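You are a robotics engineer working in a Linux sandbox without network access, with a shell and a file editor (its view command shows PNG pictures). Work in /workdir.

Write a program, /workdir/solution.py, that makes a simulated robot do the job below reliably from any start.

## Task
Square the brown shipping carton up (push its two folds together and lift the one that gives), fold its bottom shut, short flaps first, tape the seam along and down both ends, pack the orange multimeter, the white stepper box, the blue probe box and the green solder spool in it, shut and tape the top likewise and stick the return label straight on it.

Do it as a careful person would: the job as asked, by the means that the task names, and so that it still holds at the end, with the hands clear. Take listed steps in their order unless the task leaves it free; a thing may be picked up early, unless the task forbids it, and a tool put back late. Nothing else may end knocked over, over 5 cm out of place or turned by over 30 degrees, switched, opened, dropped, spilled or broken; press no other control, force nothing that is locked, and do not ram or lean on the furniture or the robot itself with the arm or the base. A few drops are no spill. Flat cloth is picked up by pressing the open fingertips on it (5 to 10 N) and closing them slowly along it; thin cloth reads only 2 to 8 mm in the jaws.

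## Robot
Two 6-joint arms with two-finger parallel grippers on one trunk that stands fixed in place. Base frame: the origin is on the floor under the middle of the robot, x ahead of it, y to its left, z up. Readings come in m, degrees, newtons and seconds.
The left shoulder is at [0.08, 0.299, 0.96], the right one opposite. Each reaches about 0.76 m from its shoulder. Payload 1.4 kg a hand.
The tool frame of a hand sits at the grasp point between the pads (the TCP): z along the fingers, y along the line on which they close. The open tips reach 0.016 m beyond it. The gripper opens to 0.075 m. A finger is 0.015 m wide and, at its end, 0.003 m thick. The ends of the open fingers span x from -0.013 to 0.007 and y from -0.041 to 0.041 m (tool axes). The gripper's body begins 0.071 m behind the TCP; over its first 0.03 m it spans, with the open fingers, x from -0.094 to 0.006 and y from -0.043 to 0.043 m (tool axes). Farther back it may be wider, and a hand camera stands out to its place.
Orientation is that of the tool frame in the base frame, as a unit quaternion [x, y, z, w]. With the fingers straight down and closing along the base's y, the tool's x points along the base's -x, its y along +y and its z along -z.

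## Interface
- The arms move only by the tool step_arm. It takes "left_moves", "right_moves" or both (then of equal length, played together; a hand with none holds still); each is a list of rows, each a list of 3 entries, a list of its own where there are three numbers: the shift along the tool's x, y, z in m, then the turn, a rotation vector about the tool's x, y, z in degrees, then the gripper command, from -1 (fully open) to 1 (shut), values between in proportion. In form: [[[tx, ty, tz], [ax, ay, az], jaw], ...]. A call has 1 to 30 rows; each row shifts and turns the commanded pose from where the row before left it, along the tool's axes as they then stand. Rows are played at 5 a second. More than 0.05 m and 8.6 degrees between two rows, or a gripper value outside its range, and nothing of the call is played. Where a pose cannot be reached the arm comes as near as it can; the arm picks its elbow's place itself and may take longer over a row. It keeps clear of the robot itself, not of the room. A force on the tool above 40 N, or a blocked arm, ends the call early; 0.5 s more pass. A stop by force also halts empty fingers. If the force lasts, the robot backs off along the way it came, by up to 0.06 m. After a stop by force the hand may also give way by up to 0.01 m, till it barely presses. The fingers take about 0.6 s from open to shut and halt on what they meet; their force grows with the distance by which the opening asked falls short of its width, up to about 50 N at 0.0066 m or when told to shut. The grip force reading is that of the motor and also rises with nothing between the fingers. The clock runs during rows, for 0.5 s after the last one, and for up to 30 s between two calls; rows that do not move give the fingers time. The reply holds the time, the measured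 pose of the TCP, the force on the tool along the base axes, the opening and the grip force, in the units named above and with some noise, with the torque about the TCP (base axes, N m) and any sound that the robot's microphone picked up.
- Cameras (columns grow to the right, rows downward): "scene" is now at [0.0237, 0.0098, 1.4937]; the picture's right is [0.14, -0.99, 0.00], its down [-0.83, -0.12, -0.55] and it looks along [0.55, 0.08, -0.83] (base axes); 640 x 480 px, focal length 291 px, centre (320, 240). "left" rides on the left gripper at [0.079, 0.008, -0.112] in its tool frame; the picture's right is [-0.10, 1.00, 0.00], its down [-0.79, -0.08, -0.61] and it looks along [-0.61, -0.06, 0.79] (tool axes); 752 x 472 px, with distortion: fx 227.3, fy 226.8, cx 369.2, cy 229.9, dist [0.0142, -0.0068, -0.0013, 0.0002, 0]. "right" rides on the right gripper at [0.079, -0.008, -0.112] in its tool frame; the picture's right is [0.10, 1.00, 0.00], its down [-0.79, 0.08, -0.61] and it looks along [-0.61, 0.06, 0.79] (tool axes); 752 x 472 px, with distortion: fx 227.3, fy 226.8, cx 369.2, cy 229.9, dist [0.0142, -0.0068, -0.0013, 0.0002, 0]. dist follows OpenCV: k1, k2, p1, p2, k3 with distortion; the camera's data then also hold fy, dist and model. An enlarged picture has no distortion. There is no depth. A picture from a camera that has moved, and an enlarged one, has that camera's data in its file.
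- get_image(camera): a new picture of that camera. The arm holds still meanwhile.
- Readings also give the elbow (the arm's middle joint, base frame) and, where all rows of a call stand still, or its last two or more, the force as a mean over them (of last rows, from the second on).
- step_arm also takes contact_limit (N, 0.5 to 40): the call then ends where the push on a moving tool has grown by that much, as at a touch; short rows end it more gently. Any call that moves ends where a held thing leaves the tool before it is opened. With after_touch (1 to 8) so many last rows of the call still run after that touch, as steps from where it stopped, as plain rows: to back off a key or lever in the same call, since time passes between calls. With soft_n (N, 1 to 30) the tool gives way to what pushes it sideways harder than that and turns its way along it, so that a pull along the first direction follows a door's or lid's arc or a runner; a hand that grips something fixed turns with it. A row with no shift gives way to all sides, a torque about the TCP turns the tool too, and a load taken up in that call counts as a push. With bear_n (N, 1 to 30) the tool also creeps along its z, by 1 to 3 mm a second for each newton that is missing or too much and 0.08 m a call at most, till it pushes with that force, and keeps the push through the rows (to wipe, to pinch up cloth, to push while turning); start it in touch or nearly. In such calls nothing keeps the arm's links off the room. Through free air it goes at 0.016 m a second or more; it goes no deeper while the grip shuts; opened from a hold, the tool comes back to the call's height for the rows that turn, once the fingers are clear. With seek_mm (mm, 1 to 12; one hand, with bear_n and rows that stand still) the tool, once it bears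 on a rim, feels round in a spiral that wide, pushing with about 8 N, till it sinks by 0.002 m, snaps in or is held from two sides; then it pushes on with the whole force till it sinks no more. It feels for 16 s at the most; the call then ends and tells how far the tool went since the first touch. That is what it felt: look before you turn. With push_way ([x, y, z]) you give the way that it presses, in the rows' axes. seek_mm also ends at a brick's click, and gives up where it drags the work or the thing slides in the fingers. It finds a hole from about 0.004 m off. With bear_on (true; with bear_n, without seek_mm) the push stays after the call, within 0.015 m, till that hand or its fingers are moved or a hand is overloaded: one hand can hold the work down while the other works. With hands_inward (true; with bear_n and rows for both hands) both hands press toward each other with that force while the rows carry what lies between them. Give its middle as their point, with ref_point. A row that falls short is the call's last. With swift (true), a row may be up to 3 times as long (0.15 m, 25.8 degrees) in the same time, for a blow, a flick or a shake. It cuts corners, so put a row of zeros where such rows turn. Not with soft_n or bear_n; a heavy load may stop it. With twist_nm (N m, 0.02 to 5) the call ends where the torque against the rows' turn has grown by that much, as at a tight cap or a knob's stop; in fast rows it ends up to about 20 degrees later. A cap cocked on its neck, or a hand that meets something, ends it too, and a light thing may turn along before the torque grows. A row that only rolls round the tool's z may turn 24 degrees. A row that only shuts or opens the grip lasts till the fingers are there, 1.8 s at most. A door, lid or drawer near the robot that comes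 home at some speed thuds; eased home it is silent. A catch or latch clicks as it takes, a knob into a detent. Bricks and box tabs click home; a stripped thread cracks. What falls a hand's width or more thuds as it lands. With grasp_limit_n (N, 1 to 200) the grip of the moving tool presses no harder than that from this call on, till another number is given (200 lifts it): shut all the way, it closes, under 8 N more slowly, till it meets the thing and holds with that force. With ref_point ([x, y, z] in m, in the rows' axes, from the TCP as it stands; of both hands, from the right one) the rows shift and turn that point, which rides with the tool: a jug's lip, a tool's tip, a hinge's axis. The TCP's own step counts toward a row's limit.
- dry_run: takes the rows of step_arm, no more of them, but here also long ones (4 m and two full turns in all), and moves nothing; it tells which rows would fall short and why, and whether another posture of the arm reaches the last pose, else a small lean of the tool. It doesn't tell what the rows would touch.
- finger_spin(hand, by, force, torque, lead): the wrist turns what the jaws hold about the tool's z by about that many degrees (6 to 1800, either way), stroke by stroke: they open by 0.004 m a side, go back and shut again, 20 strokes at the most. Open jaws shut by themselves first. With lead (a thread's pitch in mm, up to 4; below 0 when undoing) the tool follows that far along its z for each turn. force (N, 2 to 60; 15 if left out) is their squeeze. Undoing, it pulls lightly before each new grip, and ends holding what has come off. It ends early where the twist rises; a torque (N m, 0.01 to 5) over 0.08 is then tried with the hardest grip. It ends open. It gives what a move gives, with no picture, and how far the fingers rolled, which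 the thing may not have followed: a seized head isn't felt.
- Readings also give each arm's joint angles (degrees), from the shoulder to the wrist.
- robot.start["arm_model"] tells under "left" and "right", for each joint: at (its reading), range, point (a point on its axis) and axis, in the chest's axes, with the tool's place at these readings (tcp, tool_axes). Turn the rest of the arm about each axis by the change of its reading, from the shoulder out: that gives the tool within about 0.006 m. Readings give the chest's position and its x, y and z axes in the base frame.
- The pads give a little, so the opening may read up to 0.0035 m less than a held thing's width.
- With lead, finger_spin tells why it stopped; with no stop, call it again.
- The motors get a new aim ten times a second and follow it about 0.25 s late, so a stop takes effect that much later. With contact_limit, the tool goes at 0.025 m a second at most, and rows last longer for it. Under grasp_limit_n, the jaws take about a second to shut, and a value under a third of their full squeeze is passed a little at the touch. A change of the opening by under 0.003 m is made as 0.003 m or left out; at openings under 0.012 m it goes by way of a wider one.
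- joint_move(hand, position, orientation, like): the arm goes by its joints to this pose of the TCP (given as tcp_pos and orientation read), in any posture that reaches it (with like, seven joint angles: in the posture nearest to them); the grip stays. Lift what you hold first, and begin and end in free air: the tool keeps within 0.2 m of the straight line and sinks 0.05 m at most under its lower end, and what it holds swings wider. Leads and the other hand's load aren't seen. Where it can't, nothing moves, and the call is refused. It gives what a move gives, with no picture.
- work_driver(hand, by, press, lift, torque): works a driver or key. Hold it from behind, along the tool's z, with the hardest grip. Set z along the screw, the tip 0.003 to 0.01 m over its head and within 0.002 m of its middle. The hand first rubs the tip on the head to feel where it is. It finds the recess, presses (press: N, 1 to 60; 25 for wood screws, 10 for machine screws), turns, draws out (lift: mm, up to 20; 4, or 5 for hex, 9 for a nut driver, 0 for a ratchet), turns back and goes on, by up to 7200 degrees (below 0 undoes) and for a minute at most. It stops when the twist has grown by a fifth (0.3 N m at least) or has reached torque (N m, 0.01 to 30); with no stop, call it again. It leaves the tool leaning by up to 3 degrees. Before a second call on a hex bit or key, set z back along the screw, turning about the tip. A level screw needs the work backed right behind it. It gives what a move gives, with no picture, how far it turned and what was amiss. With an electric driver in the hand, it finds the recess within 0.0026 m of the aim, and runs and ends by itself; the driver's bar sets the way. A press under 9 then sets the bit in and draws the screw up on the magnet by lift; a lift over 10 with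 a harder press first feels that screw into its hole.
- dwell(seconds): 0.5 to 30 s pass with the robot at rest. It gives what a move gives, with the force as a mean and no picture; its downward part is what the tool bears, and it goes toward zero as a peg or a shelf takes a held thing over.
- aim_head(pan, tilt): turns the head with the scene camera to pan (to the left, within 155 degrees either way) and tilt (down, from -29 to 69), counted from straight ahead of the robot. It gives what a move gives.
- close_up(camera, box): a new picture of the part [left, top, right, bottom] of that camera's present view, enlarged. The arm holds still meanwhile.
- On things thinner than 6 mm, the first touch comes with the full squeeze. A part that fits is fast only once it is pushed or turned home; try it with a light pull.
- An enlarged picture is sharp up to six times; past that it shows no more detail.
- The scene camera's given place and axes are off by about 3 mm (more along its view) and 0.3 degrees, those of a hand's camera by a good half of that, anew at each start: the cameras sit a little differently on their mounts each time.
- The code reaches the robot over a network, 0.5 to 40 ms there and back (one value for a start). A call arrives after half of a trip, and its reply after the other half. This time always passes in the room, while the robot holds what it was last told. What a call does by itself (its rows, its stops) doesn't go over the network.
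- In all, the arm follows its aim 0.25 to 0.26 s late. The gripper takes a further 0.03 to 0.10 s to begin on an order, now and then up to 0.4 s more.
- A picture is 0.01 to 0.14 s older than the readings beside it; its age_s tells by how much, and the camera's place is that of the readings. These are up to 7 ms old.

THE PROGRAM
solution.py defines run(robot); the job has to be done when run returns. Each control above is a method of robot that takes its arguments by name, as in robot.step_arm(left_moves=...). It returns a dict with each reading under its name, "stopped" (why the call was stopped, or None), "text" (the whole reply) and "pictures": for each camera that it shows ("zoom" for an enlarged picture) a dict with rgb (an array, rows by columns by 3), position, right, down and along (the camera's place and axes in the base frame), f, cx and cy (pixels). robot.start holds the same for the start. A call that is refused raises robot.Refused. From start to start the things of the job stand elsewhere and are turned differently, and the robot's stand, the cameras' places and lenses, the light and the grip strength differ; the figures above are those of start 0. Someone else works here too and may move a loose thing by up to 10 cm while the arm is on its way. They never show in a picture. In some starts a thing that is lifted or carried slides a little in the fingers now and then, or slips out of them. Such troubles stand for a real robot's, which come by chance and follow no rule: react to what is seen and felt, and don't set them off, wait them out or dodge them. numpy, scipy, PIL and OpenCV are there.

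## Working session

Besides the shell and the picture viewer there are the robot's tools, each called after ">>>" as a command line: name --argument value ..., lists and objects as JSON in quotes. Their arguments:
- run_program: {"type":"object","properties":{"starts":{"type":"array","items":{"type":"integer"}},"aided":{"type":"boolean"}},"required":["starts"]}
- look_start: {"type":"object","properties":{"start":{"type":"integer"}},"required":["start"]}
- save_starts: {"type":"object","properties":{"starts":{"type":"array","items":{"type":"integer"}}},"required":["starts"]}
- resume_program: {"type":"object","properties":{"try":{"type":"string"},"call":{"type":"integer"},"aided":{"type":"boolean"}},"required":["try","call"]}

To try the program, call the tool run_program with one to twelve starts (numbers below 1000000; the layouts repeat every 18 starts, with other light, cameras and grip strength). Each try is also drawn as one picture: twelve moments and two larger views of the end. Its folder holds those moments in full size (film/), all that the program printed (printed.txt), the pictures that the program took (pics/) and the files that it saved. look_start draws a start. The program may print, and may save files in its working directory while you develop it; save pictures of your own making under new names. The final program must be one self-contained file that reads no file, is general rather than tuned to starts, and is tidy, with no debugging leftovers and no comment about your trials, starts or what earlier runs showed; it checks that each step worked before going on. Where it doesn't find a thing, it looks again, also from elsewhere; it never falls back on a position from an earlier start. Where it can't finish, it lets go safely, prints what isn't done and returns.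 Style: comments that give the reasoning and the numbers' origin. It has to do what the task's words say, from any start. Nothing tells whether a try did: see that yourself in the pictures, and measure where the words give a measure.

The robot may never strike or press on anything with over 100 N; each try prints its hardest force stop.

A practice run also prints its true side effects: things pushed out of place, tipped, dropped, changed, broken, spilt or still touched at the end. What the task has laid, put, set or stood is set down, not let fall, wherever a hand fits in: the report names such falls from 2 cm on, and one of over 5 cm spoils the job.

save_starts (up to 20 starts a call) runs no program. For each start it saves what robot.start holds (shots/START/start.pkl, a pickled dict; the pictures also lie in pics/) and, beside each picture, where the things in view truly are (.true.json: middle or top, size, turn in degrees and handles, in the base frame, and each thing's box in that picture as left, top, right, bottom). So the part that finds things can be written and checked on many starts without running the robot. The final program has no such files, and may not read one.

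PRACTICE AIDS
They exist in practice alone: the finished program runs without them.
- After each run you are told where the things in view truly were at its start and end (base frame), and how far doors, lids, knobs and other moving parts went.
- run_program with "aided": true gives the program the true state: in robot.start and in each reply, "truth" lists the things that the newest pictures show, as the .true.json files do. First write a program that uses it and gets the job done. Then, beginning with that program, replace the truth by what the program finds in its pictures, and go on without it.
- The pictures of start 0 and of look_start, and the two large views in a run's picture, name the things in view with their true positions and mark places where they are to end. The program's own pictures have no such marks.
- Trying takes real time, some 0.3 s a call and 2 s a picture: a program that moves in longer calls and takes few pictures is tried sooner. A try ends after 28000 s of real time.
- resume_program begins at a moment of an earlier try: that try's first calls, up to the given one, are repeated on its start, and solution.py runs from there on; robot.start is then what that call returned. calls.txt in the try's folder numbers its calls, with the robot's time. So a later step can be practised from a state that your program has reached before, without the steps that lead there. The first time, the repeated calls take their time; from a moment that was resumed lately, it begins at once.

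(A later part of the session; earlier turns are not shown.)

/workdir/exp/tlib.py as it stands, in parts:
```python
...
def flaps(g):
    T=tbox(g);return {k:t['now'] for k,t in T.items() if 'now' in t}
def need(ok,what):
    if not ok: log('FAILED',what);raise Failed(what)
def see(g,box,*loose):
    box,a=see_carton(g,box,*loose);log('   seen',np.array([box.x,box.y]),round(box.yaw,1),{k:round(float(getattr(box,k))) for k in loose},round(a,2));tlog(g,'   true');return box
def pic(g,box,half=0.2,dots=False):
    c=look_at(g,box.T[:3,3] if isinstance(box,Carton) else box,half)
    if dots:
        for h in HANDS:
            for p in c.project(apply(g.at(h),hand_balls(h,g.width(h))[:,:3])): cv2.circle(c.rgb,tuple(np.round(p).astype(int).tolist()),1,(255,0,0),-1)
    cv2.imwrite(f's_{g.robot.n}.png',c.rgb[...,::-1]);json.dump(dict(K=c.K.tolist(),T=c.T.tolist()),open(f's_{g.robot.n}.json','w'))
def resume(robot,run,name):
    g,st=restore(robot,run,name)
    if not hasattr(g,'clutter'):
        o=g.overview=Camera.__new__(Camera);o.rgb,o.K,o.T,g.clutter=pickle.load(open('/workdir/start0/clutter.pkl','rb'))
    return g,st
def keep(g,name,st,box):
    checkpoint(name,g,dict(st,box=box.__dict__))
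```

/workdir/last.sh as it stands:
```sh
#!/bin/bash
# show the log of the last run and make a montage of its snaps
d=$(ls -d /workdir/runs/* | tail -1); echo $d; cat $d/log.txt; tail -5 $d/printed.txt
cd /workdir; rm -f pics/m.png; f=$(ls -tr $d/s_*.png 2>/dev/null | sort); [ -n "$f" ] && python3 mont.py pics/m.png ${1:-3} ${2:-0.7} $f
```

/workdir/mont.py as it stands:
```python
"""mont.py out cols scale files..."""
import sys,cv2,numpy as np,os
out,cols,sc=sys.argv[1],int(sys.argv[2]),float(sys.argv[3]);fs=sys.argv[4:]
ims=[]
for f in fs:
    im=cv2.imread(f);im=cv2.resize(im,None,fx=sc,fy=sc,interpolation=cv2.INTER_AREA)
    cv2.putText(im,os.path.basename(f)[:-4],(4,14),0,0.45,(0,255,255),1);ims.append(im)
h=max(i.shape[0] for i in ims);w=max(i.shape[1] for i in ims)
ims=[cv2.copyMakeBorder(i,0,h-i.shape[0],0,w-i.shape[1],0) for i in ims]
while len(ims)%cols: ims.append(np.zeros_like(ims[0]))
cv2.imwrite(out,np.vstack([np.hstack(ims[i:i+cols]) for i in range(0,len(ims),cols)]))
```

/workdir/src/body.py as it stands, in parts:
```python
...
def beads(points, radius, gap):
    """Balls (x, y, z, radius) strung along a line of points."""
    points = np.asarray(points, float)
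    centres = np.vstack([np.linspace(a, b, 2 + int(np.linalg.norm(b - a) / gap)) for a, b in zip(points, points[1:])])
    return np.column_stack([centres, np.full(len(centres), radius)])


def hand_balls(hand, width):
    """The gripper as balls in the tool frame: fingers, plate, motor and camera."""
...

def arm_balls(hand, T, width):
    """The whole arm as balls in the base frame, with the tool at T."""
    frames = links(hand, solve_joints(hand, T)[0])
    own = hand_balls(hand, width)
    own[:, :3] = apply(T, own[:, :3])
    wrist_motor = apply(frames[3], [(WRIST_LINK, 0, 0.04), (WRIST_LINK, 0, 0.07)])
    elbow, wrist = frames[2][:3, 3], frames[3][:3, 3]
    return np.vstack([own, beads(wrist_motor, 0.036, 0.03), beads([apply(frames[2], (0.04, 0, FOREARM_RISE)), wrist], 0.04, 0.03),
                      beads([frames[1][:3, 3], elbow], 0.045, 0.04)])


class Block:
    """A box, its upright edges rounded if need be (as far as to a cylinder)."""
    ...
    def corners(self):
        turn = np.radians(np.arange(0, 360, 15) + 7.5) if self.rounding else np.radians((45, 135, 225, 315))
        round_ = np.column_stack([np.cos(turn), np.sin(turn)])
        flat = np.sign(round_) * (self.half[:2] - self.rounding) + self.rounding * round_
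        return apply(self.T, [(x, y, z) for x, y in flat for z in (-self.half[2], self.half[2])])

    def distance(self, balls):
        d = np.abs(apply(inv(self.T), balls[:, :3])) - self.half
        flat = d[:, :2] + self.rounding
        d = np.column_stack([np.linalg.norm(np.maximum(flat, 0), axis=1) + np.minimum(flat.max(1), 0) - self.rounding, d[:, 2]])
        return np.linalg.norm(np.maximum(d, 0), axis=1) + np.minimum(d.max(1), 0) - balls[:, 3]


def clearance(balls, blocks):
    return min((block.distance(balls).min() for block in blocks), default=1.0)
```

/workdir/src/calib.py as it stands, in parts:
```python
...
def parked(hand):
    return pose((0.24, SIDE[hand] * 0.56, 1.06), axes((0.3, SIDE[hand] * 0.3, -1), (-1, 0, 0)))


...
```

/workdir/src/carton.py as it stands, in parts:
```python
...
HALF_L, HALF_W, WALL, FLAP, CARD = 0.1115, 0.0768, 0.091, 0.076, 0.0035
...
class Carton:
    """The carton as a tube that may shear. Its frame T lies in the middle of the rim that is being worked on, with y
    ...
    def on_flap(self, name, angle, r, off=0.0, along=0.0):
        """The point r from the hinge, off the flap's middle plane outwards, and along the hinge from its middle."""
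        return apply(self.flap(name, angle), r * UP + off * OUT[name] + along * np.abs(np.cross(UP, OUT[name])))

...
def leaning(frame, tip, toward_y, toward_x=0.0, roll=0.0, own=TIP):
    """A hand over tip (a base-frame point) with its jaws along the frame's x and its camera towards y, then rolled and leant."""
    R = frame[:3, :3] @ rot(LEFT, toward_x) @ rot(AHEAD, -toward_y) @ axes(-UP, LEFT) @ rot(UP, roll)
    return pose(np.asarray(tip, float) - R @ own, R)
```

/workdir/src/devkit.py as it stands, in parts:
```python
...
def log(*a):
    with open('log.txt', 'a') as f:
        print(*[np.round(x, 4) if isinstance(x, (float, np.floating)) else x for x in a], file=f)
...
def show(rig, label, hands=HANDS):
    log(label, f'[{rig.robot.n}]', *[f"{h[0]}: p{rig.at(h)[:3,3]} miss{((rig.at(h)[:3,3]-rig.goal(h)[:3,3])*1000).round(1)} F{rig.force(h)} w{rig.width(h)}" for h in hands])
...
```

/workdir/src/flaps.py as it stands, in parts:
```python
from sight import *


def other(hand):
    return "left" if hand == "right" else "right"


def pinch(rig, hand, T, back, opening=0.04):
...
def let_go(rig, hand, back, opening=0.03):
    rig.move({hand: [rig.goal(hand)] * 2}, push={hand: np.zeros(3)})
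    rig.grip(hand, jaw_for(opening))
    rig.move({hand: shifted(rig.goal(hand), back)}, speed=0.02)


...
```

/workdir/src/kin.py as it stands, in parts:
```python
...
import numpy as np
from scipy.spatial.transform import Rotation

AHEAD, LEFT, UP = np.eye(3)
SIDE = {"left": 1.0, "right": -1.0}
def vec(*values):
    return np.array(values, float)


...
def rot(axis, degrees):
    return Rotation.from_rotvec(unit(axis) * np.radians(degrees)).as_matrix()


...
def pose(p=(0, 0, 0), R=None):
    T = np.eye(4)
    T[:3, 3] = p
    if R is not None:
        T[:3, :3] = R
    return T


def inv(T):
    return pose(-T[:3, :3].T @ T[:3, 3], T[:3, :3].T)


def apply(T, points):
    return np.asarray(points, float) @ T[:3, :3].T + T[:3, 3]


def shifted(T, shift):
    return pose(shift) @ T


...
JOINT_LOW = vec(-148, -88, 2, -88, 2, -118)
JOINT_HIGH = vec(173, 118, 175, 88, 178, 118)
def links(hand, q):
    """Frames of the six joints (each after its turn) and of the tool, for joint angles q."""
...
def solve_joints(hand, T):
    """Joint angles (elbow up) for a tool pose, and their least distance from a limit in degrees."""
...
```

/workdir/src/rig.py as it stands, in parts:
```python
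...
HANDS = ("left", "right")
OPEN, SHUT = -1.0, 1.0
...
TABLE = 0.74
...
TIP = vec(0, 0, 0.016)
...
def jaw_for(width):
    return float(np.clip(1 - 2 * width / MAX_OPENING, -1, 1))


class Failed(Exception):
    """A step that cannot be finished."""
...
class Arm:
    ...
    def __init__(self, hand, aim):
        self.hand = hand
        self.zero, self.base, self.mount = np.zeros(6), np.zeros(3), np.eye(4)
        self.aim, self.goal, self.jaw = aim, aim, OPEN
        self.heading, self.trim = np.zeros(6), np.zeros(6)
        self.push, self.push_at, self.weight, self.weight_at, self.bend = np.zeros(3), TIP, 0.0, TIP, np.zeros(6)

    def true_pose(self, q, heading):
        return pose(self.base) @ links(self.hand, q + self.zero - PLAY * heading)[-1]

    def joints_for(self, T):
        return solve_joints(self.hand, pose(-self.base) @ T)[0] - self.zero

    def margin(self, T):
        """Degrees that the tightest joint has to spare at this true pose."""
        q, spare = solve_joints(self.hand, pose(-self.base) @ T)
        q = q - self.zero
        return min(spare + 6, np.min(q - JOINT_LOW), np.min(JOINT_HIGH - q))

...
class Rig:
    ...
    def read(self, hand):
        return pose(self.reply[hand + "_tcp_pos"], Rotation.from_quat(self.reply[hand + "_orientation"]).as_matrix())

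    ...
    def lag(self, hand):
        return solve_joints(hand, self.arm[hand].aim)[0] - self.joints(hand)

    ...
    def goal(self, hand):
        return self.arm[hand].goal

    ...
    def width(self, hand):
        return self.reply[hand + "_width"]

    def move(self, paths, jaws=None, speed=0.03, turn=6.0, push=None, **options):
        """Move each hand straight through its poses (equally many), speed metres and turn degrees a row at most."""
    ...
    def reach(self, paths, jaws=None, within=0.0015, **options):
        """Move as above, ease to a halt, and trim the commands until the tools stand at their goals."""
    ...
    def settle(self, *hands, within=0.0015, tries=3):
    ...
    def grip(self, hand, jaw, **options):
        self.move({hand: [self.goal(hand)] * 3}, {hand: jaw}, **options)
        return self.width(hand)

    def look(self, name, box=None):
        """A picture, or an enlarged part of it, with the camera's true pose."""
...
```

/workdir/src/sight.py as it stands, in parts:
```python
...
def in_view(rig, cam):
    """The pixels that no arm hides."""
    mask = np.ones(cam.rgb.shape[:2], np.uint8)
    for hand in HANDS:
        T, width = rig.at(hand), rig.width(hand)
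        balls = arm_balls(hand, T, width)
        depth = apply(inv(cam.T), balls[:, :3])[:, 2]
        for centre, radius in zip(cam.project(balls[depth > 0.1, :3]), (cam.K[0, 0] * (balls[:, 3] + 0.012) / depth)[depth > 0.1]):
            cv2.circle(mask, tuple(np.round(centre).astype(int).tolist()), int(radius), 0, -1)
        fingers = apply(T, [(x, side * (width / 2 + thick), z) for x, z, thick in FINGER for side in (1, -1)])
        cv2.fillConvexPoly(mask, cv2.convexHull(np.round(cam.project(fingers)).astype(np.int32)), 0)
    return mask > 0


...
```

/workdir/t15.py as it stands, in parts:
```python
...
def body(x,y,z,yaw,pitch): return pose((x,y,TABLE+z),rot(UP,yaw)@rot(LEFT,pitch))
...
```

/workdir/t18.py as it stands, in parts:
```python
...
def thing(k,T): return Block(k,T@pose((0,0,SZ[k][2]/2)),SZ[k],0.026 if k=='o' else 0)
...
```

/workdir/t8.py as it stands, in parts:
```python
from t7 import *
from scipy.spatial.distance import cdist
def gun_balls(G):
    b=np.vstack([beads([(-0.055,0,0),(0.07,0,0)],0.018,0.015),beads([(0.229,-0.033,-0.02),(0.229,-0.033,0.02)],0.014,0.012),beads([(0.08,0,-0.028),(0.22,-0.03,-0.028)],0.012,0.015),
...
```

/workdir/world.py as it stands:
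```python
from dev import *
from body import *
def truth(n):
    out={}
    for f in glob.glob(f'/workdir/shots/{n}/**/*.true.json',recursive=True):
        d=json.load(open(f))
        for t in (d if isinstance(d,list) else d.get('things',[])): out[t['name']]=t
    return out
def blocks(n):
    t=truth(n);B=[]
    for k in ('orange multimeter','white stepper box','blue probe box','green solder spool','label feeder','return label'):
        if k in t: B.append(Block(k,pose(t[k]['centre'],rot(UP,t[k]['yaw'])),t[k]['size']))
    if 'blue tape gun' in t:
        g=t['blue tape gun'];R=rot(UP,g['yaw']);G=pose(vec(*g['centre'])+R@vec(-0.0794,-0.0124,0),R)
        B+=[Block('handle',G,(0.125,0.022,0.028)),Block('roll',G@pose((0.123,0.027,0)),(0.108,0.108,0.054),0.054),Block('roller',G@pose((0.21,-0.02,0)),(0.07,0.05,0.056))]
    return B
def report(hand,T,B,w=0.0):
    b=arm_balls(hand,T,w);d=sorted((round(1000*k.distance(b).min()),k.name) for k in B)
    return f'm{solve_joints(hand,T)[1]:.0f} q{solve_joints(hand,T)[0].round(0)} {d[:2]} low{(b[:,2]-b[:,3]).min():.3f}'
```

```bash
cd /workdir && cat > src/route.py <<'EOF'
from sight import *

# The trunk between the shoulders, and the table top.
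FURNITURE = [Block("trunk", pose((-0.04, 0, 0.48)), (0.34, 0.42, 0.96)), Block("table", pose((0.7, 0, TABLE - 0.05)), (0.9, 3.0, 0.1))]


def other(hand):
    return "left" if hand == "right" else "right"


class Room:
    """What one arm, and the thing in its hand, has to keep clear of just now."""

    def __init__(self, rig, hand, width=None, skip=()):
        self.hand, self.arm = hand, rig.arm[hand]
        self.own = np.vstack([hand_balls(hand, rig.width(hand) if width is None else width), self.arm.load])
        self.blocks = FURNITURE + [block for name, thing in rig.world.items() if name not in skip for block in thing.blocks()]
        second = other(hand)
        self.second = arm_balls(second, rig.goal(second), np.vstack([hand_balls(second, rig.width(second)), rig.arm[second].load]))

    def gap(self, T):
        balls = arm_balls(self.hand, T, self.own)
        apart = cdist(balls[:, :3], self.second[:, :3]) - balls[:, 3:] - self.second[:, 3]
        return min(clearance(balls, self.blocks), apart.min())


def joint_path(arm, postures):
    """Tool poses along straight lines in joint space, about 0.025 m or 5 degrees apart."""
    path = []
    for a, b in zip(postures, postures[1:]):
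        count = 1 + int(np.max(np.abs(b - a) / (3, 3, 3, 5, 5, 6)))
        path += [arm.true_pose(q, 0) for q in np.linspace(a, b, count + 1)[1:]]
    return path


def travel(rig, hand, T, jaw=None, wanted=0.035):
    """A long way through free air. Tipping the whole arm back about its shoulder lifts the hand over what is in the
    way, and drawing the elbow in takes it round; both are used as little as will do."""
    arm = rig.arm[hand]
    if arm.margin(T) < -2:
        raise Failed("a pose is out of the %s arm's reach" % hand)
    room = Room(rig, hand)
    start, end = arm.joints_for(arm.goal), arm.joints_for(T)
    ends = room.gap(arm.goal), room.gap(T)
    best = (-np.inf, None)
    for first, last, drawn_in in sorted(product((0, 8, 18, 30), (0, 8, 18, 30), (0, 30)), key=sum):
        vias = [np.clip(q + vec(0, -back - drawn_in, drawn_in, 0, 0, 0), JOINT_LOW + 3, JOINT_HIGH - 3) for q, back in ((start, first), (end, last))]
        path = joint_path(arm, [start, *vias, end])
        score = np.inf
        for P in path:
            # Near either end the gap need only grow with the distance from that end.
            due = min(wanted, *(gap - 0.003 + 0.3 * np.linalg.norm(P[:3, 3] - E[:3, 3]) for gap, E in zip(ends, (arm.goal, T))))
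            score = min(score, room.gap(P) - due)
            if score < best[0]:
                break
        if score > best[0]:
            best = (score, path)
        if score >= 0:
            break
    if best[0] < -0.02:
        raise Failed("the %s arm finds no free way" % hand)
    return rig.move({hand: best[1]}, None if jaw is None else {hand: jaw}, speed=0.045, turn=8, push={hand: np.zeros(3)})
EOF
python3 - <<'EOF'
import re
def sub(f,a,b):
    t=open(f).read();assert a in t,(f,a);open(f,'w').write(t.replace(a,b))
sub('src/kin.py','from scipy.spatial.transform','from scipy.spatial.distance import cdist\nfrom scipy.spatial.transform')
sub('src/body.py','''def arm_balls(hand, T, width):
    """The whole arm as balls in the base frame, with the tool at T."""
    frames = links(hand, solve_joints(hand, T)[0])
    own = hand_balls(hand, width)
    own[:, :3] = apply(T, own[:, :3])
''','''def arm_balls(hand, T, own):
    """The whole arm as balls in the base frame, with the tool, whose own balls are given, at T."""
    frames = links(hand, solve_joints(hand, T)[0])
    own = np.column_stack([apply(T, own[:, :3]), own[:, 3]])
''')
sub('src/sight.py','arm_balls(hand, T, width)','arm_balls(hand, T, hand_balls(hand, width))')
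sub('src/rig.py','''TIP, 0.0, TIP, np.zeros(6)
''','''TIP, 0.0, TIP, np.zeros(6)
        self.load = np.zeros((0, 4))
''')
sub('src/flaps.py','''from sight import *


def other(hand):
    return "left" if hand == "right" else "right"

''','''from route import *

''')
sub('src/body.py','''    def distance(self, balls):''','''    def balls(self, T):
        """Its upright edges, as balls in the frame T."""
        return np.column_stack([apply(inv(T), self.corners()), np.zeros(len(self.corners()))])

    def distance(self, balls):''')
EOF
cat > b.sh <<'EOF'
#!/bin/bash
cd /workdir; python3 build.py kin rig calib body carton sight route flaps devkit exp/tlib.py "$@"
EOF
cat > exp/pk.py <<'EOF'
SIZES={'multimeter':(0.056,0.11,0.031),'stepper':(0.052,0.052,0.038),'probe':(0.04,0.07,0.024),'spool':(0.052,0.052,0.028)}
FULL={'multimeter':'orange multimeter','stepper':'white stepper box','probe':'blue probe box','spool':'green solder spool'}
SPOTS={'multimeter':(0.036,0.035,18),'stepper':(-0.024,0.05,-6),'probe':(0.04,-0.055,18),'spool':(-0.02,-0.055,-4)}
@dataclass
class Item:
    name:str
    x:float
    y:float
    yaw:float
    @property
    def size(self): return SIZES[self.name]
    @property
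    def T(self): return pose((self.x,self.y,TABLE),rot(UP,self.yaw))
    def blocks(self): return [Block(self.name,self.T@pose(self.size[2]/2*UP),self.size,self.size[0]/2*(self.name=='spool'))]
    def turns(self): return range(0,360,{'spool':20,'stepper':90}.get(self.name,180))
    def grasp(self,turn,lean,side=0): return leaning(self.T@pose(R=rot(UP,turn)),apply(self.T,(self.size[2]-0.016)*UP),lean,side)
class Fixed:
    def __init__(s,*b): s.b=list(b)
    def blocks(s): return s.b
def true_item(g,n):
    g.look('scene');t=g.robot.truth[FULL[n]];return Item(n,t['centre'][0]+0.004,t['centre'][1]+0.003,t['yaw'])
def best_grasp(g,h,item,leans,sides=(0,)):
    room=Room(g,h,0.075,skip=(item.name,));room.blocks=[b for b in room.blocks if b.name!='table'];o=[]
    for turn,lean,side in product(item.turns(),leans,sides):
        T=item.grasp(turn,lean,side);m=min(g.arm[h].margin(T),g.arm[h].margin(shifted(T,0.05*UP)))
        if m>4: o.append((min(m,20)+min(1000*room.gap(T),15)-0.1*abs(lean-leans[0])-abs(side),round(m),round(1000*room.gap(T)),turn,lean,side))
    o.sort(reverse=True);log(item.name,o[:2]);return o[0][3:] if o and o[0][2]>3 else None
def take_item(g,h,item,how):
    T=item.grasp(*how);g.arm[h].push_at=TIP
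    travel(g,h,shifted(T,0.05*UP),OPEN);g.settle(h);c=g.look(h);cv2.imwrite(f's_{g.robot.n}.png',c.rgb[...,::-1])
    g.reach({h:T},speed=0.015);g.grip(h,SHUT);w=g.grip(h,SHUT);show(g,'grip',[h]);need(abs(w-item.size[0])<0.006,'grip')
    g.arm[h].load=item.blocks()[0].balls(T);del g.world[item.name]
    g.move({h:shifted(T,0.05*UP)},speed=0.015);show(g,'lifted',[h]);return T
def release(g,h,item):
    g.grip(h,jaw_for(item.size[0]+0.008));g.arm[h].load=np.zeros((0,4))
def into(box,item,lean):
    x,y,side=SPOTS[item.name];turn=0 if y>0 else 180;k=1 if y>0 else -1
    z=0.007+item.size[2]-0.016+item.size[0]/2*abs(np.sin(np.radians(side)))+0.003
    P=lambda x,y,z,side:leaning(box.T@pose(R=rot(UP,turn)),apply(box.T,(x,y,z-WALL)),lean,-k*side)
    mid=k*min(abs(y),0.045)
    return [P(0.02,mid,0.235,32),P(0.02,mid,0.18,24),P(0.015,mid,0.135,max(side,14)),P(0.7*x,y,0.085,side+3),P(x,y,z+0.025,side),P(x,y,z,side)]
def pack(g,h,box,name):
    item=g.world[name]=true_item(g,name)
    how=best_grasp(g,h,item,(-18,-15,-22))
    if not how:
        how=best_grasp(g,h,item,(0,10,20,30),(0,-8,8));need(how,'no grasp');T=take_item(g,h,item,how)
        a=np.degrees(np.arctan2(item.y-SIDE[h]*0.3,item.x-0.06))
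        to=min((replace(item,yaw=a+k-how[0]) for k in (0,180)),key=lambda i:-g.arm[h].margin(i.grasp(*how)))
        U=to.grasp(*how);travel(g,h,shifted(U,0.05*UP));g.reach({h:shifted(U,0.002*UP)},speed=0.015);release(g,h,item);g.move({h:shifted(U,0.05*UP)})
        item=g.world[name]=true_item(g,name);how=best_grasp(g,h,item,(-18,-15,-22));need(how,'no grasp 2')
    take_item(g,h,item,how)
    path=into(box,item,how[1]);room=Room(g,h,item.size[0]+0.008);room.blocks=[b for b in room.blocks if b.name!='table']
    log('path',[(round(g.arm[h].margin(T)),round(1000*room.gap(T))) for T in path])
    travel(g,h,path[0]);g.reach({h:path[1]},speed=0.015);g.move({h:path[2:4]},speed=0.012,turn=4);g.reach({h:path[4:]},speed=0.01,turn=4);show(g,'in',[h]);pic(g,box,0.17)
    release(g,h,item);g.move({h:path[-2::-1]},speed=0.015,turn=5)
    travel(g,h,parked(h));box=g.world['carton']=see(g,box);t=g.robot.truth[FULL[name]];log('   ',name,apply(inv(box.T),vec(*t['centre'])+(0.004,0.003,0))+WALL*UP,t['yaw']-box.yaw,t['tilt'],t['n']==g.robot.n)
    return box
def slide(g,h,box,to,flap='far'):
    s=SIDE[h];T=leaning(box.T,box.on_flap(flap,0,0.048,0,s*0.02),s*30,0,90-90*s)
    g.arm[h].push_at=TIP;travel(g,h,shifted(T,0.06*UP),jaw_for(0.04));g.reach({h:T},speed=0.02);g.grip(h,SHUT);need(g.grip(h,SHUT)>0.0015,'pinch')
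    own=inv(box.T)@T;path=[replace(box,x=box.x+k*(to.x-box.x),y=box.y+k*(to.y-box.y),yaw=box.yaw+k*(to.yaw-box.yaw)).T@own for k in np.linspace(0,1,7)]
    log('slide margins',[round(g.arm[h].margin(P)) for P in path])
    g.move({h:[shifted(P,0.003*UP) for P in path]+[path[-1]]},speed=0.008,turn=3);g.settle(h);let_go(g,h,0.06*UP);g.world['carton']=to;travel(g,h,parked(h))
    box=g.world['carton']=see(g,to);return box
def world0(g,box):
    G=pose((0.36,-0.38,0.771),rot(UP,62))
    g.world={'carton':box,'feeder':Fixed(Block('feeder',pose((0.615,0.363,0.777)),(0.145,0.118,0.075))),'poster':Fixed(Block('poster',pose((0.71,0.03,0.87)),(0.1,0.36,0.26))),
      'gun':Fixed(Block('handle',G,(0.125,0.022,0.028)),Block('roll',G@pose((0.123,0.027,0)),(0.108,0.108,0.054),0.054),Block('roller',G@pose((0.21,-0.02,0)),(0.07,0.05,0.056)))}
    for a in g.arm.values(): a.load=np.zeros((0,4))
EOF
cat > exp/e39.py <<'EOF'
def trial(robot):
    g,st=resume(robot,'073_start0','upright');box=Carton(**st['box']);world0(g,box)
    for n in SIZES: g.world[n]=true_item(g,n)
    box=slide(g,'left',box,replace(box,x=0.44,y=-0.01,yaw=-38))
    for n in ('multimeter','stepper','probe'): box=pack(g,'left',box,n)
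    pic(g,box,0.15);del g.world['feeder'],g.world['poster'],g.world['gun'];W=g.world;g.world={};keep(g,'three',st,box)
EOF
./b.sh exp/gunlib.py exp/pk.py exp/e39.py
```

```text
(no output)
```

>>> resume_program --try "073_start0" --call 481 --aided true

```text
start 0: the program ran to its end; ended at 624 s after 59 calls; force stops 3, the hardest at 44 N; side effects: pc stepper is still touched; picture: runs/074_start0/film.png
truly, at the start (base frame, m): brown shipping carton middle [0.487, 0.125, 0.742], turned -90.0 degrees; orange multimeter middle [0.372, 0.333, 0.755], turned 164.0 degrees; brown shipping carton inside top [0.447, 0.125, 0.818], turned -90.0 degrees; white stepper box middle [0.362, 0.445, 0.759], turned -40.0 degrees; blue probe box middle [0.495, 0.316, 0.752], turned -167.0 degrees; green solder spool middle [0.492, -0.36, 0.754], turned -75.0 degrees; return label middle [0.597, 0.36, 0.815], turned -90.0 degrees; brown shipping carton back bottom flap middle [0.403, -0.025, 0.751], turned to 0.0 degrees (shut 90.0, open 0.0); brown shipping carton left bottom flap middle [0.407, 0.16, 0.748], turned to 0.0 degrees (shut 90.0, open 0.0); brown shipping carton front bottom flap middle [0.403, 0.125, 0.742], turned to 0.0 degrees (shut 90.0, open 0.0); brown shipping carton back wall middle [0.487, -0.025, 0.751], turned to 178.0 degrees (shut 90.0, open 0.0); brown shipping carton left wall middle [0.487, 0.16, 0.748], turned to 2.0 degrees (shut 90.0, open 0.0); brown shipping carton left top flap middle [0.567, 0.16, 0.748], turned to 0.0 degrees (shut 90.0, open 0.0); brown shipping carton back top flap middle [0.571, -0.025, 0.751], turned to 0.0 degrees (shut 90.0, open 0.0); white sleeve middle [0.399, 0.586, 0.762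], turned 90.0 degrees; label feeder middle [0.623, 0.36, 0.777], turned -90.0 degrees
truly, at the end (base frame, m): brown shipping carton middle [0.654, -0.15, 0.787], turned -118.0 degrees; orange multimeter middle [0.483, 0.008, 0.755], turned 155.0 degrees; white stepper box middle [0.368, 0.449, 0.801], turned -40.0 degrees; blue probe box middle [0.495, 0.316, 0.752], turned -167.0 degrees; green solder spool middle [0.492, -0.36, 0.754], turned -75.0 degrees; return label middle [0.597, 0.36, 0.815], turned -90.0 degrees; white sleeve middle [0.399, 0.586, 0.762], turned 90.0 degrees; white sleeve middle [0.399, 0.612, 0.762], turned 90.0 degrees; ball castor middle [0.444, 0.625, 0.765], turned -90.0 degrees; white sleeve middle [0.399, 0.638, 0.762], turned 90.0 degrees; lithium cell middle [0.488, 0.625, 0.759], turned -90.0 degrees; white sleeve middle [0.399, 0.664, 0.762], turned 90.0 degrees; parts rack middle [0.502, 0.625, 0.754], turned -90.0 degrees; lithium cell middle [0.53, 0.625, 0.759], turned -90.0 degrees; drive wheel middle [0.59, 0.597, 0.779], turned -180.0 degrees; label feeder middle [0.623, 0.36, 0.777], turned -90.0 degrees
truly, parts that move: brown shipping carton back bottom flap turns from 90 (shut) to 0 (open) degrees: 0 at the start, 0 to 89.9 on the way, 89.9 at the end; brown shipping carton left bottom flap turns from 90 (shut) to 0 (open) degrees: 0 at the start, 0 to 89.8 on the way, 89.7 at the end; brown shipping carton front bottom flap turns from 90 (shut) to 0 (open) degrees: 0 at the start, 0 to 90.1 on the way, 90 at the end; brown shipping carton back wall turns from 90 (shut) to 0 (open) degrees: 178 at the start, 92.6 to 178 on the way, 92.6 at the end; brown shipping carton left wall turns from 90 (shut) to 0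 (open) degrees: 2 at the start, 2 to 87.4 on the way, 87.4 at the end; brown shipping carton left top flap turns from 90 (shut) to 0 (open) degrees: 0 at the start, 0 to 0 on the way, -0 at the end; brown shipping carton back top flap turns from 90 (shut) to 0 (open) degrees: 0 at the start, 0 to 16.6 on the way, 8.7 at the end; brown shipping carton front top flap turns from 90 (shut) to 0 (open) degrees: -0.3 at the start, -11.5 to 9.1 on the way, 0.2 at the end
```

```bash
cd /workdir && ./last.sh 3 0.5
```

```text
/workdir/runs/074_start0
slide margins [35, 27, 14, -14, -29, -43, -57]
  STOPPED call 493 step_arm stopped in row 16 (left hand): the force on the tool passed its limit at 40 N (the readings are from after the stop); the commanded pose is now the measured one
  STOPPED call 494 step_arm stopped in row 2 (left hand): the force on the tool passed its limit at 40 N (the readings are from after the stop); the commanded pose is now the measured one
   seen [ 0.4433 -0.0093] -21.1 {} 0.72
   true 500 ([0.512, -0.039, 0.787], -113.0, 90) 
multimeter [(35.0, 25, 41, 180, -18, 0), (34.7, 24, 42, 180, -15, 0)]
grip [511] l: p[0.3767 0.3295 0.7715] miss[ 2.  -1.7  1.3] F[ 2.35 -1.14 -0.07] w0.0554
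lifted [512] l: p[0.3814 0.329  0.8209] miss[ 6.7 -2.2  0.7] F[ 0.3 -1.4 -6.6] w0.0554
path [(34, 20), (32, 17), (32, 13), (45, 10), (42, 0), (45, -1)]
  NOTE call 513 left hand out of reach, approached as far as the arm can: row 11 (row 11: the arm would meet the robot's body; short by 0.011 m and 0.0 degrees)
  STOPPED call 515 step_arm stopped in row 2 (left hand): the force on the tool passed its limit at 44 N (the readings are from after the stop); the commanded pose is now the measured one
in [521] l: p[0.4792 0.0108 0.7901] miss[-4.   3.3  0.2] F[ 3.32 -2.6  -4.77] w0.0555
   seen [ 0.589  -0.1149] -24.2 {} 0.79
   true 528 ([0.654, -0.15, 0.787], -118.0, 90) 
    multimeter [-0.1447  0.073   0.0133] 179.2136 0 True
stepper [(35.0, 37, 48, 90, -18, 0), (35.0, 24, 55, 180, -18, 0)]
grip [539] l: p[0.3695 0.4449 0.7756] miss[-0.3  0.1 -1.6] F[ 5.35  1.38 -0.14] w0.0517
lifted [540] l: p[0.3737 0.4463 0.8182] miss[ 3.9  1.5 -9. ] F[ 0.1  0.5 -7. ] w0.0517
path [(-97, -7), (-109, -11), (-130, -14), (-153, -16), (-154, -18), (-151, -22)]
Failed: a pose is out of the left arm's reach
```

View /workdir/pics/m.png

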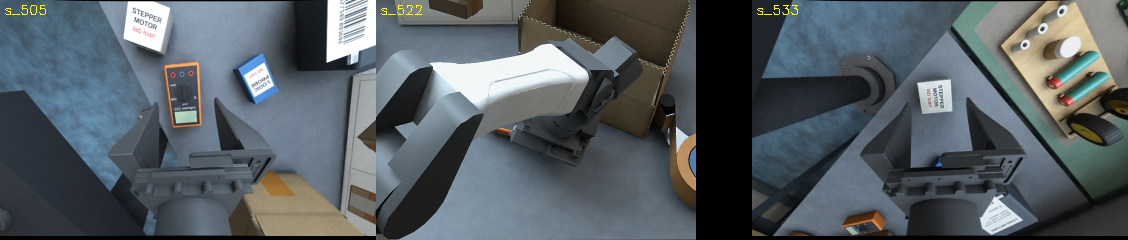

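```bash
cd /workdir && sed -n '/^51[1-9] /p' runs/074_start0/calls.txt | cut -c1-150; ls runs/074_start0/film runs/074_start0/pics | head -40 | tr '\n' ' '; python3 mont.py pics/m.png 3 0.6 $(ls runs/074_start0/film/* | sed -n 3,8p)
```

```text
511 564.3 s step_arm
512 565.6 s step_arm
513 570.9 s step_arm
514 574.6 s step_arm
515 575.5 s step_arm
516 582.1 s step_arm
517 583.2 s step_arm
518 585.3 s step_arm
519 586.5 s step_arm
runs/074_start0/film: 00_479s.png 01_505s.png 02_514s.png 03_514s.png 04_514s.png 05_514s.png 06_548s.png 07_548s.png 08_582s.png 09_608s.png 10_608s.png 11_624s.png  runs/074_start0/pics: 540_zoom.json 540_zoom.png 541_scene.json 541_scene.png 542_scene.json 542_scene.png 543_scene.json 543_scene.png 544_scene.json 544_scene.png 559_zoom.json 559_zoom.png 560_scene.json 560_scene.png 561_scene.json 561_scene.png 565_left.json 565_left.png 583_zoom.json 583_zoom.png 588_zoom.json 588_zoom.png 589_scene.json 589_scene.png 590_scene.json 
```

View /workdir/pics/m.png

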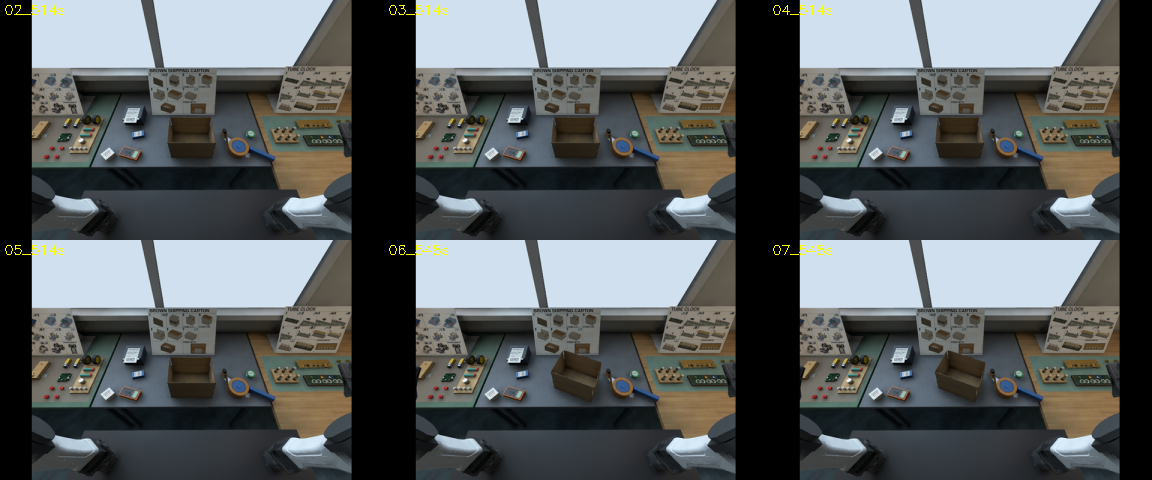

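```bash
cd /workdir && cat > t20.py <<'EOF'
from t18 import *
for h in HANDS:
  s=SIDE[h]
  for flap in ('far','near'):
    for lean,roll,al in ((30,90-90*s,0.02),(50,90-90*s,0.035),(15,90-90*s,0),(-15,90-90*s,0),(0,90+90*s,0),(30,90+90*s,0.02)):
        print(h,flap,lean,roll,[round(solve_joints(h,shifted(leaning(b.T,b.on_flap(flap,0,0.048,0,s*al),s*lean,0,roll),0.0*UP))[1]) for b in [Carton(0.44,-0.01,y,under=90) for y in (-38,-20,0,20,38,55)]])
EOF
python3 t20.py
```

```text
left far 30 0.0 [-81, -47, 8, 38, 52, 58]
left far 50 0.0 [-99, -37, 39, 52, 61, 51]
left far 15 0.0 [-75, -65, -48, -26, 10, 26]
left far -15 0.0 [-80, -104, -119, -122, -115, -99]
left far 0 180.0 [-75, -60, -37, -21, -39, -57]
left far 30 180.0 [-87, -34, 6, -16, -36, -56]
left near 30 0.0 [16, 33, 48, 57, 59, 56]
left near 50 0.0 [0, 31, 46, 47, 48, 55]
left near 15 0.0 [21, 27, 31, 32, 29, 20]
left near -15 0.0 [19, 7, -20, -59, -88, -108]
left near 0 180.0 [22, 11, -13, -37, -58, -48]
left near 30 180.0 [15, 26, -3, -33, -57, -46]
right far 30 180.0 [53, 41, 15, -40, -72, -95]
right far 50 180.0 [59, 51, 41, -33, -93, -137]
right far 15 180.0 [18, -16, -38, -55, -64, -67]
right far -15 180.0 [-104, -111, -106, -90, -66, -36]
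right far 0 0.0 [-37, -19, -28, -50, -64, -72]
right far 30 0.0 [-33, -13, 8, -29, -81, -120]
right near 30 180.0 [60, 58, 48, 32, 15, -6]
right near 50 180.0 [44, 45, 44, 27, -2, -39]
right near 15 180.0 [32, 34, 33, 28, 22, 6]
right near -15 180.0 [-74, -44, -7, 11, 22, 19]
right near 0 0.0 [-56, -35, -11, 13, 23, 20]
right near 30 0.0 [-55, -30, 0, 29, 15, -8]
```

```bash
cd /workdir && python3 - <<'EOF'
def sub(f,a,b):
    t=open(f).read();assert a in t,(f,a);open(f,'w').write(t.replace(a,b))
sub('exp/pk.py',"flap='far'):\n    s=SIDE[h];T=leaning(box.T,box.on_flap(flap,0,0.048,0,s*0.02),s*30,0,90-90*s)","flap='near'):\n    s=SIDE[h];T=leaning(box.T,box.on_flap(flap,0,0.048,0,0),s*20,0,90-90*s)")
sub('exp/pk.py',"travel(g,h,path[0]);g.reach({h:path[1]},speed=0.015);","travel(g,h,path[0]);show(g,'entry',[h]);log('   lag',g.lag(h));pic(g,box,0.2,True);need(g.reach({h:path[1]},speed=0.015),'entry');")
EOF
./b.sh exp/gunlib.py exp/pk.py exp/e39.py
```

```text
(no output)
```

>>> resume_program --try "073_start0" --call 481 --aided true

```text
start 0: the program ran to its end; ended at 667 s after 77 calls; force stops 0; side effects: none; picture: runs/075_start0/film.png
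truly, at the start (base frame, m): brown shipping carton middle [0.487, 0.125, 0.742], turned -90.0 degrees; orange multimeter middle [0.372, 0.333, 0.755], turned 164.0 degrees; brown shipping carton inside top [0.447, 0.125, 0.818], turned -90.0 degrees; white stepper box middle [0.362, 0.445, 0.759], turned -40.0 degrees; blue probe box middle [0.495, 0.316, 0.752], turned -167.0 degrees; green solder spool middle [0.492, -0.36, 0.754], turned -75.0 degrees; return label middle [0.597, 0.36, 0.815], turned -90.0 degrees; brown shipping carton back bottom flap middle [0.403, -0.025, 0.751], turned to 0.0 degrees (shut 90.0, open 0.0); brown shipping carton left bottom flap middle [0.407, 0.16, 0.748], turned to 0.0 degrees (shut 90.0, open 0.0); brown shipping carton front bottom flap middle [0.403, 0.125, 0.742], turned to 0.0 degrees (shut 90.0, open 0.0); brown shipping carton back wall middle [0.487, -0.025, 0.751], turned to 178.0 degrees (shut 90.0, open 0.0); brown shipping carton left wall middle [0.487, 0.16, 0.748], turned to 2.0 degrees (shut 90.0, open 0.0); brown shipping carton left top flap middle [0.567, 0.16, 0.748], turned to 0.0 degrees (shut 90.0, open 0.0); brown shipping carton back top flap middle [0.571, -0.025, 0.751], turned to 0.0 degrees (shut 90.0, open 0.0); white sleeve middle [0.399, 0.586, 0.762], turned 90.0 degrees; label feeder middle [0.623, 0.36, 0.777], turned -90.0 degrees
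truly, at the end (base frame, m): brown shipping carton middle [0.502, -0.056, 0.787], turned -128.0 degrees; orange multimeter middle [0.491, -0.007, 0.762], turned 143.0 degrees; brown shipping carton inside top [0.442, -0.008, 0.748], turned -128.0 degrees; white stepper box middle [0.46, 0.043, 0.766], turned -127.0 degrees; blue probe box middle [0.495, 0.316, 0.752], turned -167.0 degrees; green solder spool middle [0.492, -0.36, 0.754], turned -75.0 degrees; return label middle [0.597, 0.36, 0.815], turned -90.0 degrees; white sleeve middle [0.399, 0.586, 0.762], turned 90.0 degrees; white sleeve middle [0.399, 0.612, 0.762], turned 90.0 degrees; white sleeve middle [0.399, 0.638, 0.762], turned 90.0 degrees; white sleeve middle [0.399, 0.664, 0.762], turned 90.0 degrees; ball castor middle [0.444, 0.625, 0.765], turned -90.0 degrees; digit tube middle [0.457, -0.565, 0.778], turned -104.0 degrees; digit tube middle [0.457, -0.519, 0.778], turned -82.0 degrees; digit tube middle [0.457, -0.611, 0.778], turned -65.0 degrees; red thumb nut middle [0.358, 0.734, 0.746], turned -90.0 degrees
truly, parts that move: brown shipping carton back bottom flap turns from 90 (shut) to 0 (open) degrees: 0 at the start, 0 to 89.9 on the way, 89.8 at the end; brown shipping carton left bottom flap turns from 90 (shut) to 0 (open) degrees: 0 at the start, 0 to 89.7 on the way, 89.7 at the end; brown shipping carton front bottom flap turns from 90 (shut) to 0 (open) degrees: 0 at the start, 0 to 90 on the way, 90 at the end; brown shipping carton back wall turns from 90 (shut) to 0 (open) degrees: 178 at the start, 92.6 to 178 on the way, 92.6 at the end; brown shipping carton left wall turns from 90 (shut) to 0 (open) degrees: 2 at the start, 2 to 87.4 on the way, 87.4 at the end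; brown shipping carton left top flap turns from 90 (shut) to 0 (open) degrees: 0 at the start, 0 to 0 on the way, -0 at the end; brown shipping carton back top flap turns from 90 (shut) to 0 (open) degrees: 0 at the start, -0.6 to 1.4 on the way, -0.6 at the end; brown shipping carton front top flap turns from 90 (shut) to 0 (open) degrees: 0.7 at the start, -3.2 to 0.7 on the way, -0.2 at the end
```

```bash
cd /workdir && ./last.sh 3 0.5
```

```text
/workdir/runs/075_start0
slide margins [45, 43, 40, 38, 34, 31, 27]
   seen [ 0.4432 -0.0057] -36.9 {} 0.68
   true 499 ([0.502, -0.054, 0.787], -128.0, 90) 
multimeter [(35.0, 25, 41, 180, -18, 0), (34.7, 24, 42, 180, -15, 0)]
grip [508] l: p[0.3748 0.3312 0.7703] miss[ 0.2 -0.1  0.1] F[-5.6   1.41  2.46] w0.0555
lifted [509] l: p[0.3754 0.3309 0.821 ] miss[ 0.8 -0.4  0.8] F[ 0.5 -0.2 -6.3] w0.0555
path [(41, 26), (41, 20), (41, 19), (41, 13), (41, 0), (41, 0)]
entry [511] l: p[0.4645 0.0116 0.98  ] miss[-6.3  0.5 -9.7] F[-5.3  8.2 -4.3] w0.0555
   lag [ 0.2119  0.9679 -2.0425  0.6251  1.6114  0.3245]
in [521] l: p[0.4838 0.0003 0.7874] miss[-2.5  0.8 -2.5] F[-1.12  2.24 -4.47] w0.0555
   seen [ 0.4444 -0.008 ] -35.8 {} 0.69
   true 528 ([0.504, -0.055, 0.787], -127.0, 90) 
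    multimeter [0.0353 0.0341 0.0203] 179.8249 3 True
stepper [(35.0, 37, 48, 90, -18, 0), (35.0, 24, 55, 180, -18, 0)]
grip [537] l: p[0.3682 0.4449 0.7774] miss[-1.6  0.1  0.1] F[-1.1   0.35  5.21] w0.0517
lifted [538] l: p[0.3712 0.4452 0.8247] miss[ 1.4  0.4 -2.6] F[ 0.2  0.5 -6.4] w0.0517
path [(41, 26), (41, 22), (37, 17), (22, 4), (22, 1), (26, -15)]
entry [540] l: p[0.4754 0.0132 0.98  ] miss[-2.2 -4.2 -9.6] F[-5.3  8.7 -5.1] w0.0517
   lag [ 0.2823  0.6648 -1.9144 -0.611   1.9985 -0.6231]
in [550] l: p[0.4593 0.0365 0.7964] miss[ 6.6 -5.2  4.8] F[1.46 2.04 5.13] w0.0517
   seen [ 0.4434 -0.0076] -37.1 {} 0.73
   true 557 ([0.502, -0.056, 0.787], -128.0, 90) 
    stepper [-0.016   0.0552  0.0243] -89.8572 0 True
probe [(np.float64(12.010764411649673), 32, -8, 0, -22, 0), (np.float64(11.870089307083258), 29, -8, 0, -15, 0)]
probe [(np.float64(12.495956805709248), 40, -8, 180, 0, 0), (np.float64(12.07512040442704), 37, -6, 180, 20, 0)]
FAILED no grasp
Failed: no grasp
```

View /workdir/pics/m.png

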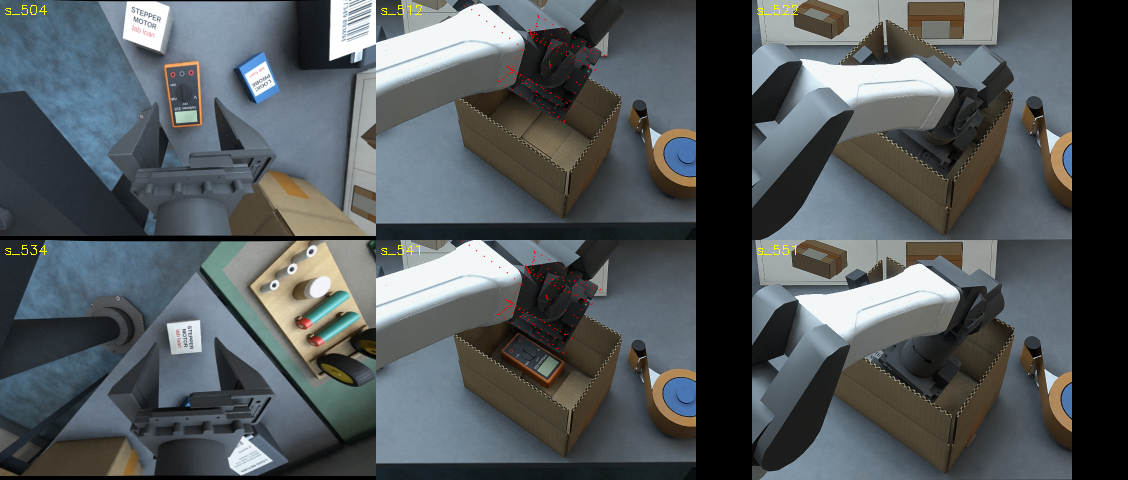

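```bash
cd /workdir && cat > t21.py <<'EOF'
from t18 import *
exec(open('exp/pk.py').read())
for h,yaw in (('left',-38),('right',38)):
  box=Carton(0.444,-0.008,yaw,-2.6,under=90)
  for n in (('multimeter','stepper','probe') if h=='left' else ('spool',)):
    for lean in (-14,-18,-24):
        it=Item(n,0,0,0);T=into(box,it,lean)[-1];own=hand_balls(h,it.size[0]+0.008);b=arm_balls(h,T,own)
        d=sorted((round(1000*k.distance(b).min()),k.name,int(k.distance(b).argmin())) for k in box.blocks())
        print(n,lean,round(solve_joints(h,T)[1]),[(a,nm,tuple(own[i,:3].round(3).tolist()) if i<len(own) else i-len(own)) for a,nm,i in d[:3]])
EOF
python3 t21.py
```

```text
multimeter -14 35 [(2, 'far flap', (-0.095, 0.054, -0.056)), (3, 'far wall', (-0.078, 0.052, -0.048)), (17, 'left lower flap', (-0.002, -0.035, 0.016))]
multimeter -18 36 [(0, 'far wall', (-0.095, 0.054, -0.056)), (2, 'far flap', (-0.095, 0.054, -0.064)), (14, 'right flap', (-0.082, 0.0, -0.098))]
multimeter -24 39 [(-6, 'far flap', 2), (-3, 'right flap', 0), (-2, 'far wall', (-0.095, 0.054, -0.064))]
stepper -14 20 [(-9, 'far flap', 2), (4, 'near wall', (-0.095, -0.052, -0.056)), (5, 'near flap', (-0.095, -0.052, -0.064))]
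stepper -18 20 [(-14, 'far flap', 2), (3, 'near wall', (-0.095, -0.052, -0.056)), (5, 'near flap', (-0.095, -0.052, -0.071))]
stepper -24 19 [(-20, 'far flap', 2), (2, 'near wall', (-0.095, -0.052, -0.056)), (3, 'right flap', 2)]
probe -14 31 [(-7, 'right flap', (0.081, 0.008, -0.121)), (5, 'far flap', 1), (6, 'far wall', (-0.095, -0.046, -0.056))]
probe -18 32 [(-2, 'far flap', 1), (3, 'far wall', (-0.095, -0.046, -0.056)), (4, 'right flap', (0.081, 0.008, -0.121))]
probe -24 35 [(-14, 'far flap', 2), (0, 'far wall', (-0.095, -0.046, -0.056)), (7, 'right lower flap', (-0.008, 0.027, 0.016))]
spool -14 28 [(-14, 'far flap', 2), (-1, 'right flap', (0.081, -0.008, -0.121)), (6, 'near wall', (-0.095, 0.052, -0.056))]
spool -18 28 [(-19, 'far flap', 2), (6, 'near wall', (-0.095, 0.052, -0.056)), (8, 'near flap', (-0.062, 0.052, -0.071))]
spool -24 28 [(-20, 'far flap', 1), (4, 'left flap', 1), (5, 'near wall', (-0.095, 0.052, -0.056))]
```

```bash
cd /workdir && python3 - <<'EOF'
import re
def sub(f,a,b):
    t=open(f).read();assert a in t,(f,a);open(f,'w').write(t.replace(a,b))
sub('src/body.py','beads(wrist_motor, 0.036, 0.03)','beads(wrist_motor, 0.031, 0.03)')
t=open('exp/pk.py').read()
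t=re.sub(r"SPOTS=.*\n","SPOTS={'multimeter':(0.033,0.035,18,0.018),'stepper':(-0.018,0.048,0,0.006),'probe':(0.038,-0.048,18,0.014),'spool':(-0.014,-0.05,2,0.012)}\n",t)
t=t.replace("self.size[2]-0.016)*UP","self.size[2]-0.014)*UP")
t=t.replace("x,y,side=SPOTS[item.name]","x,y,side,drop=SPOTS[item.name]").replace("z=0.007+item.size[2]-0.016+item.size[0]/2*abs(np.sin(np.radians(side)))+0.003","z=0.007+item.size[2]-0.014+drop-0.005*(item.name=='multimeter')")
t=t.replace("room=Room(g,h,0.075,skip","room=Room(g,h,min(0.075,item.size[0]+0.02),skip").replace("shifted(T,0.05*UP),OPEN)","shifted(T,0.05*UP),jaw_for(item.size[0]+0.02))").replace("(-18,-15,-22)","(-17,-15,-20)")
t=t.replace("show(g,'entry',[h]);log('   lag',g.lag(h));pic(g,box,0.2,True);","").replace(";c=g.look(h);cv2.imwrite(f's_{g.robot.n}.png',c.rgb[...,::-1])","").replace("show(g,'in',[h]);pic(g,box,0.17)","show(g,'in',[h])")
t=t.replace("    release(g,h,item);g.move({h:path[-2::-1]},speed=0.015,turn=5)","""    release(g,h,item);g.move({h:path[-2]},speed=0.012)
    if name=='multimeter':
        N=lambda x,z:leaning(box.T,apply(box.T,(x,0.035,z-WALL)),-17,-18)
        g.move({h:N(0.025,0.06)},speed=0.012);g.move({h:N(-0.015,0.06)},{h:SHUT},speed=0.012);g.reach({h:N(-0.012,0.022)},speed=0.01);g.reach({h:N(0.014,0.022)},speed=0.005);show(g,'nudged',[h]);g.move({h:N(0.005,0.06)},speed=0.012)
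    g.move({h:path[-3::-1]},speed=0.015,turn=5)""")
t=t.replace("""        to=min((replace(item,yaw=a+k-how[0]) for k in (0,180))""","""        to=min((replace(item,x=0.4,y=SIDE[h]*0.36,yaw=a+k-how[0]) for k in (0,180))""").replace("o.append((min(m,20)+min(1000*room.gap(T),15)-0.1*abs(lean-leans[0])-abs(side),","o.append((round(min(m,20)+min(1000*room.gap(T),15)-0.1*abs(lean-leans[0])-0.5*abs(side)),")
open('exp/pk.py','w').write(t)
EOF
cat > exp/e39.py <<'EOF'
def trial(robot):
    g,st=resume(robot,'073_start0','upright');box=Carton(**st['box']);world0(g,box)
    g.world['feeder']=Fixed(Block('feeder',pose((0.627,0.363,0.777)),(0.12,0.118,0.075)),Block('label',pose((0.6,0.363,0.815)),(0.114,0.076,0.002)))
    for n in SIZES: g.world[n]=true_item(g,n)
    box=slide(g,'left',box,replace(box,x=0.44,y=-0.01,yaw=-38))
    for n in ('multimeter','stepper','probe'): box=pack(g,'left',box,n);pic(g,box,0.13)
    box=slide(g,'left',box,replace(box,x=0.44,y=-0.02,yaw=35))
    box=pack(g,'right',box,'spool');pic(g,box,0.13)
    box=slide(g,'left',box,replace(box,x=0.44,y=0.0,yaw=0));pic(g,box,0.13)
    g.world={};keep(g,'packed',st,box)
EOF
./b.sh exp/gunlib.py exp/pk.py exp/e39.py
```

```text
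(no output)
```

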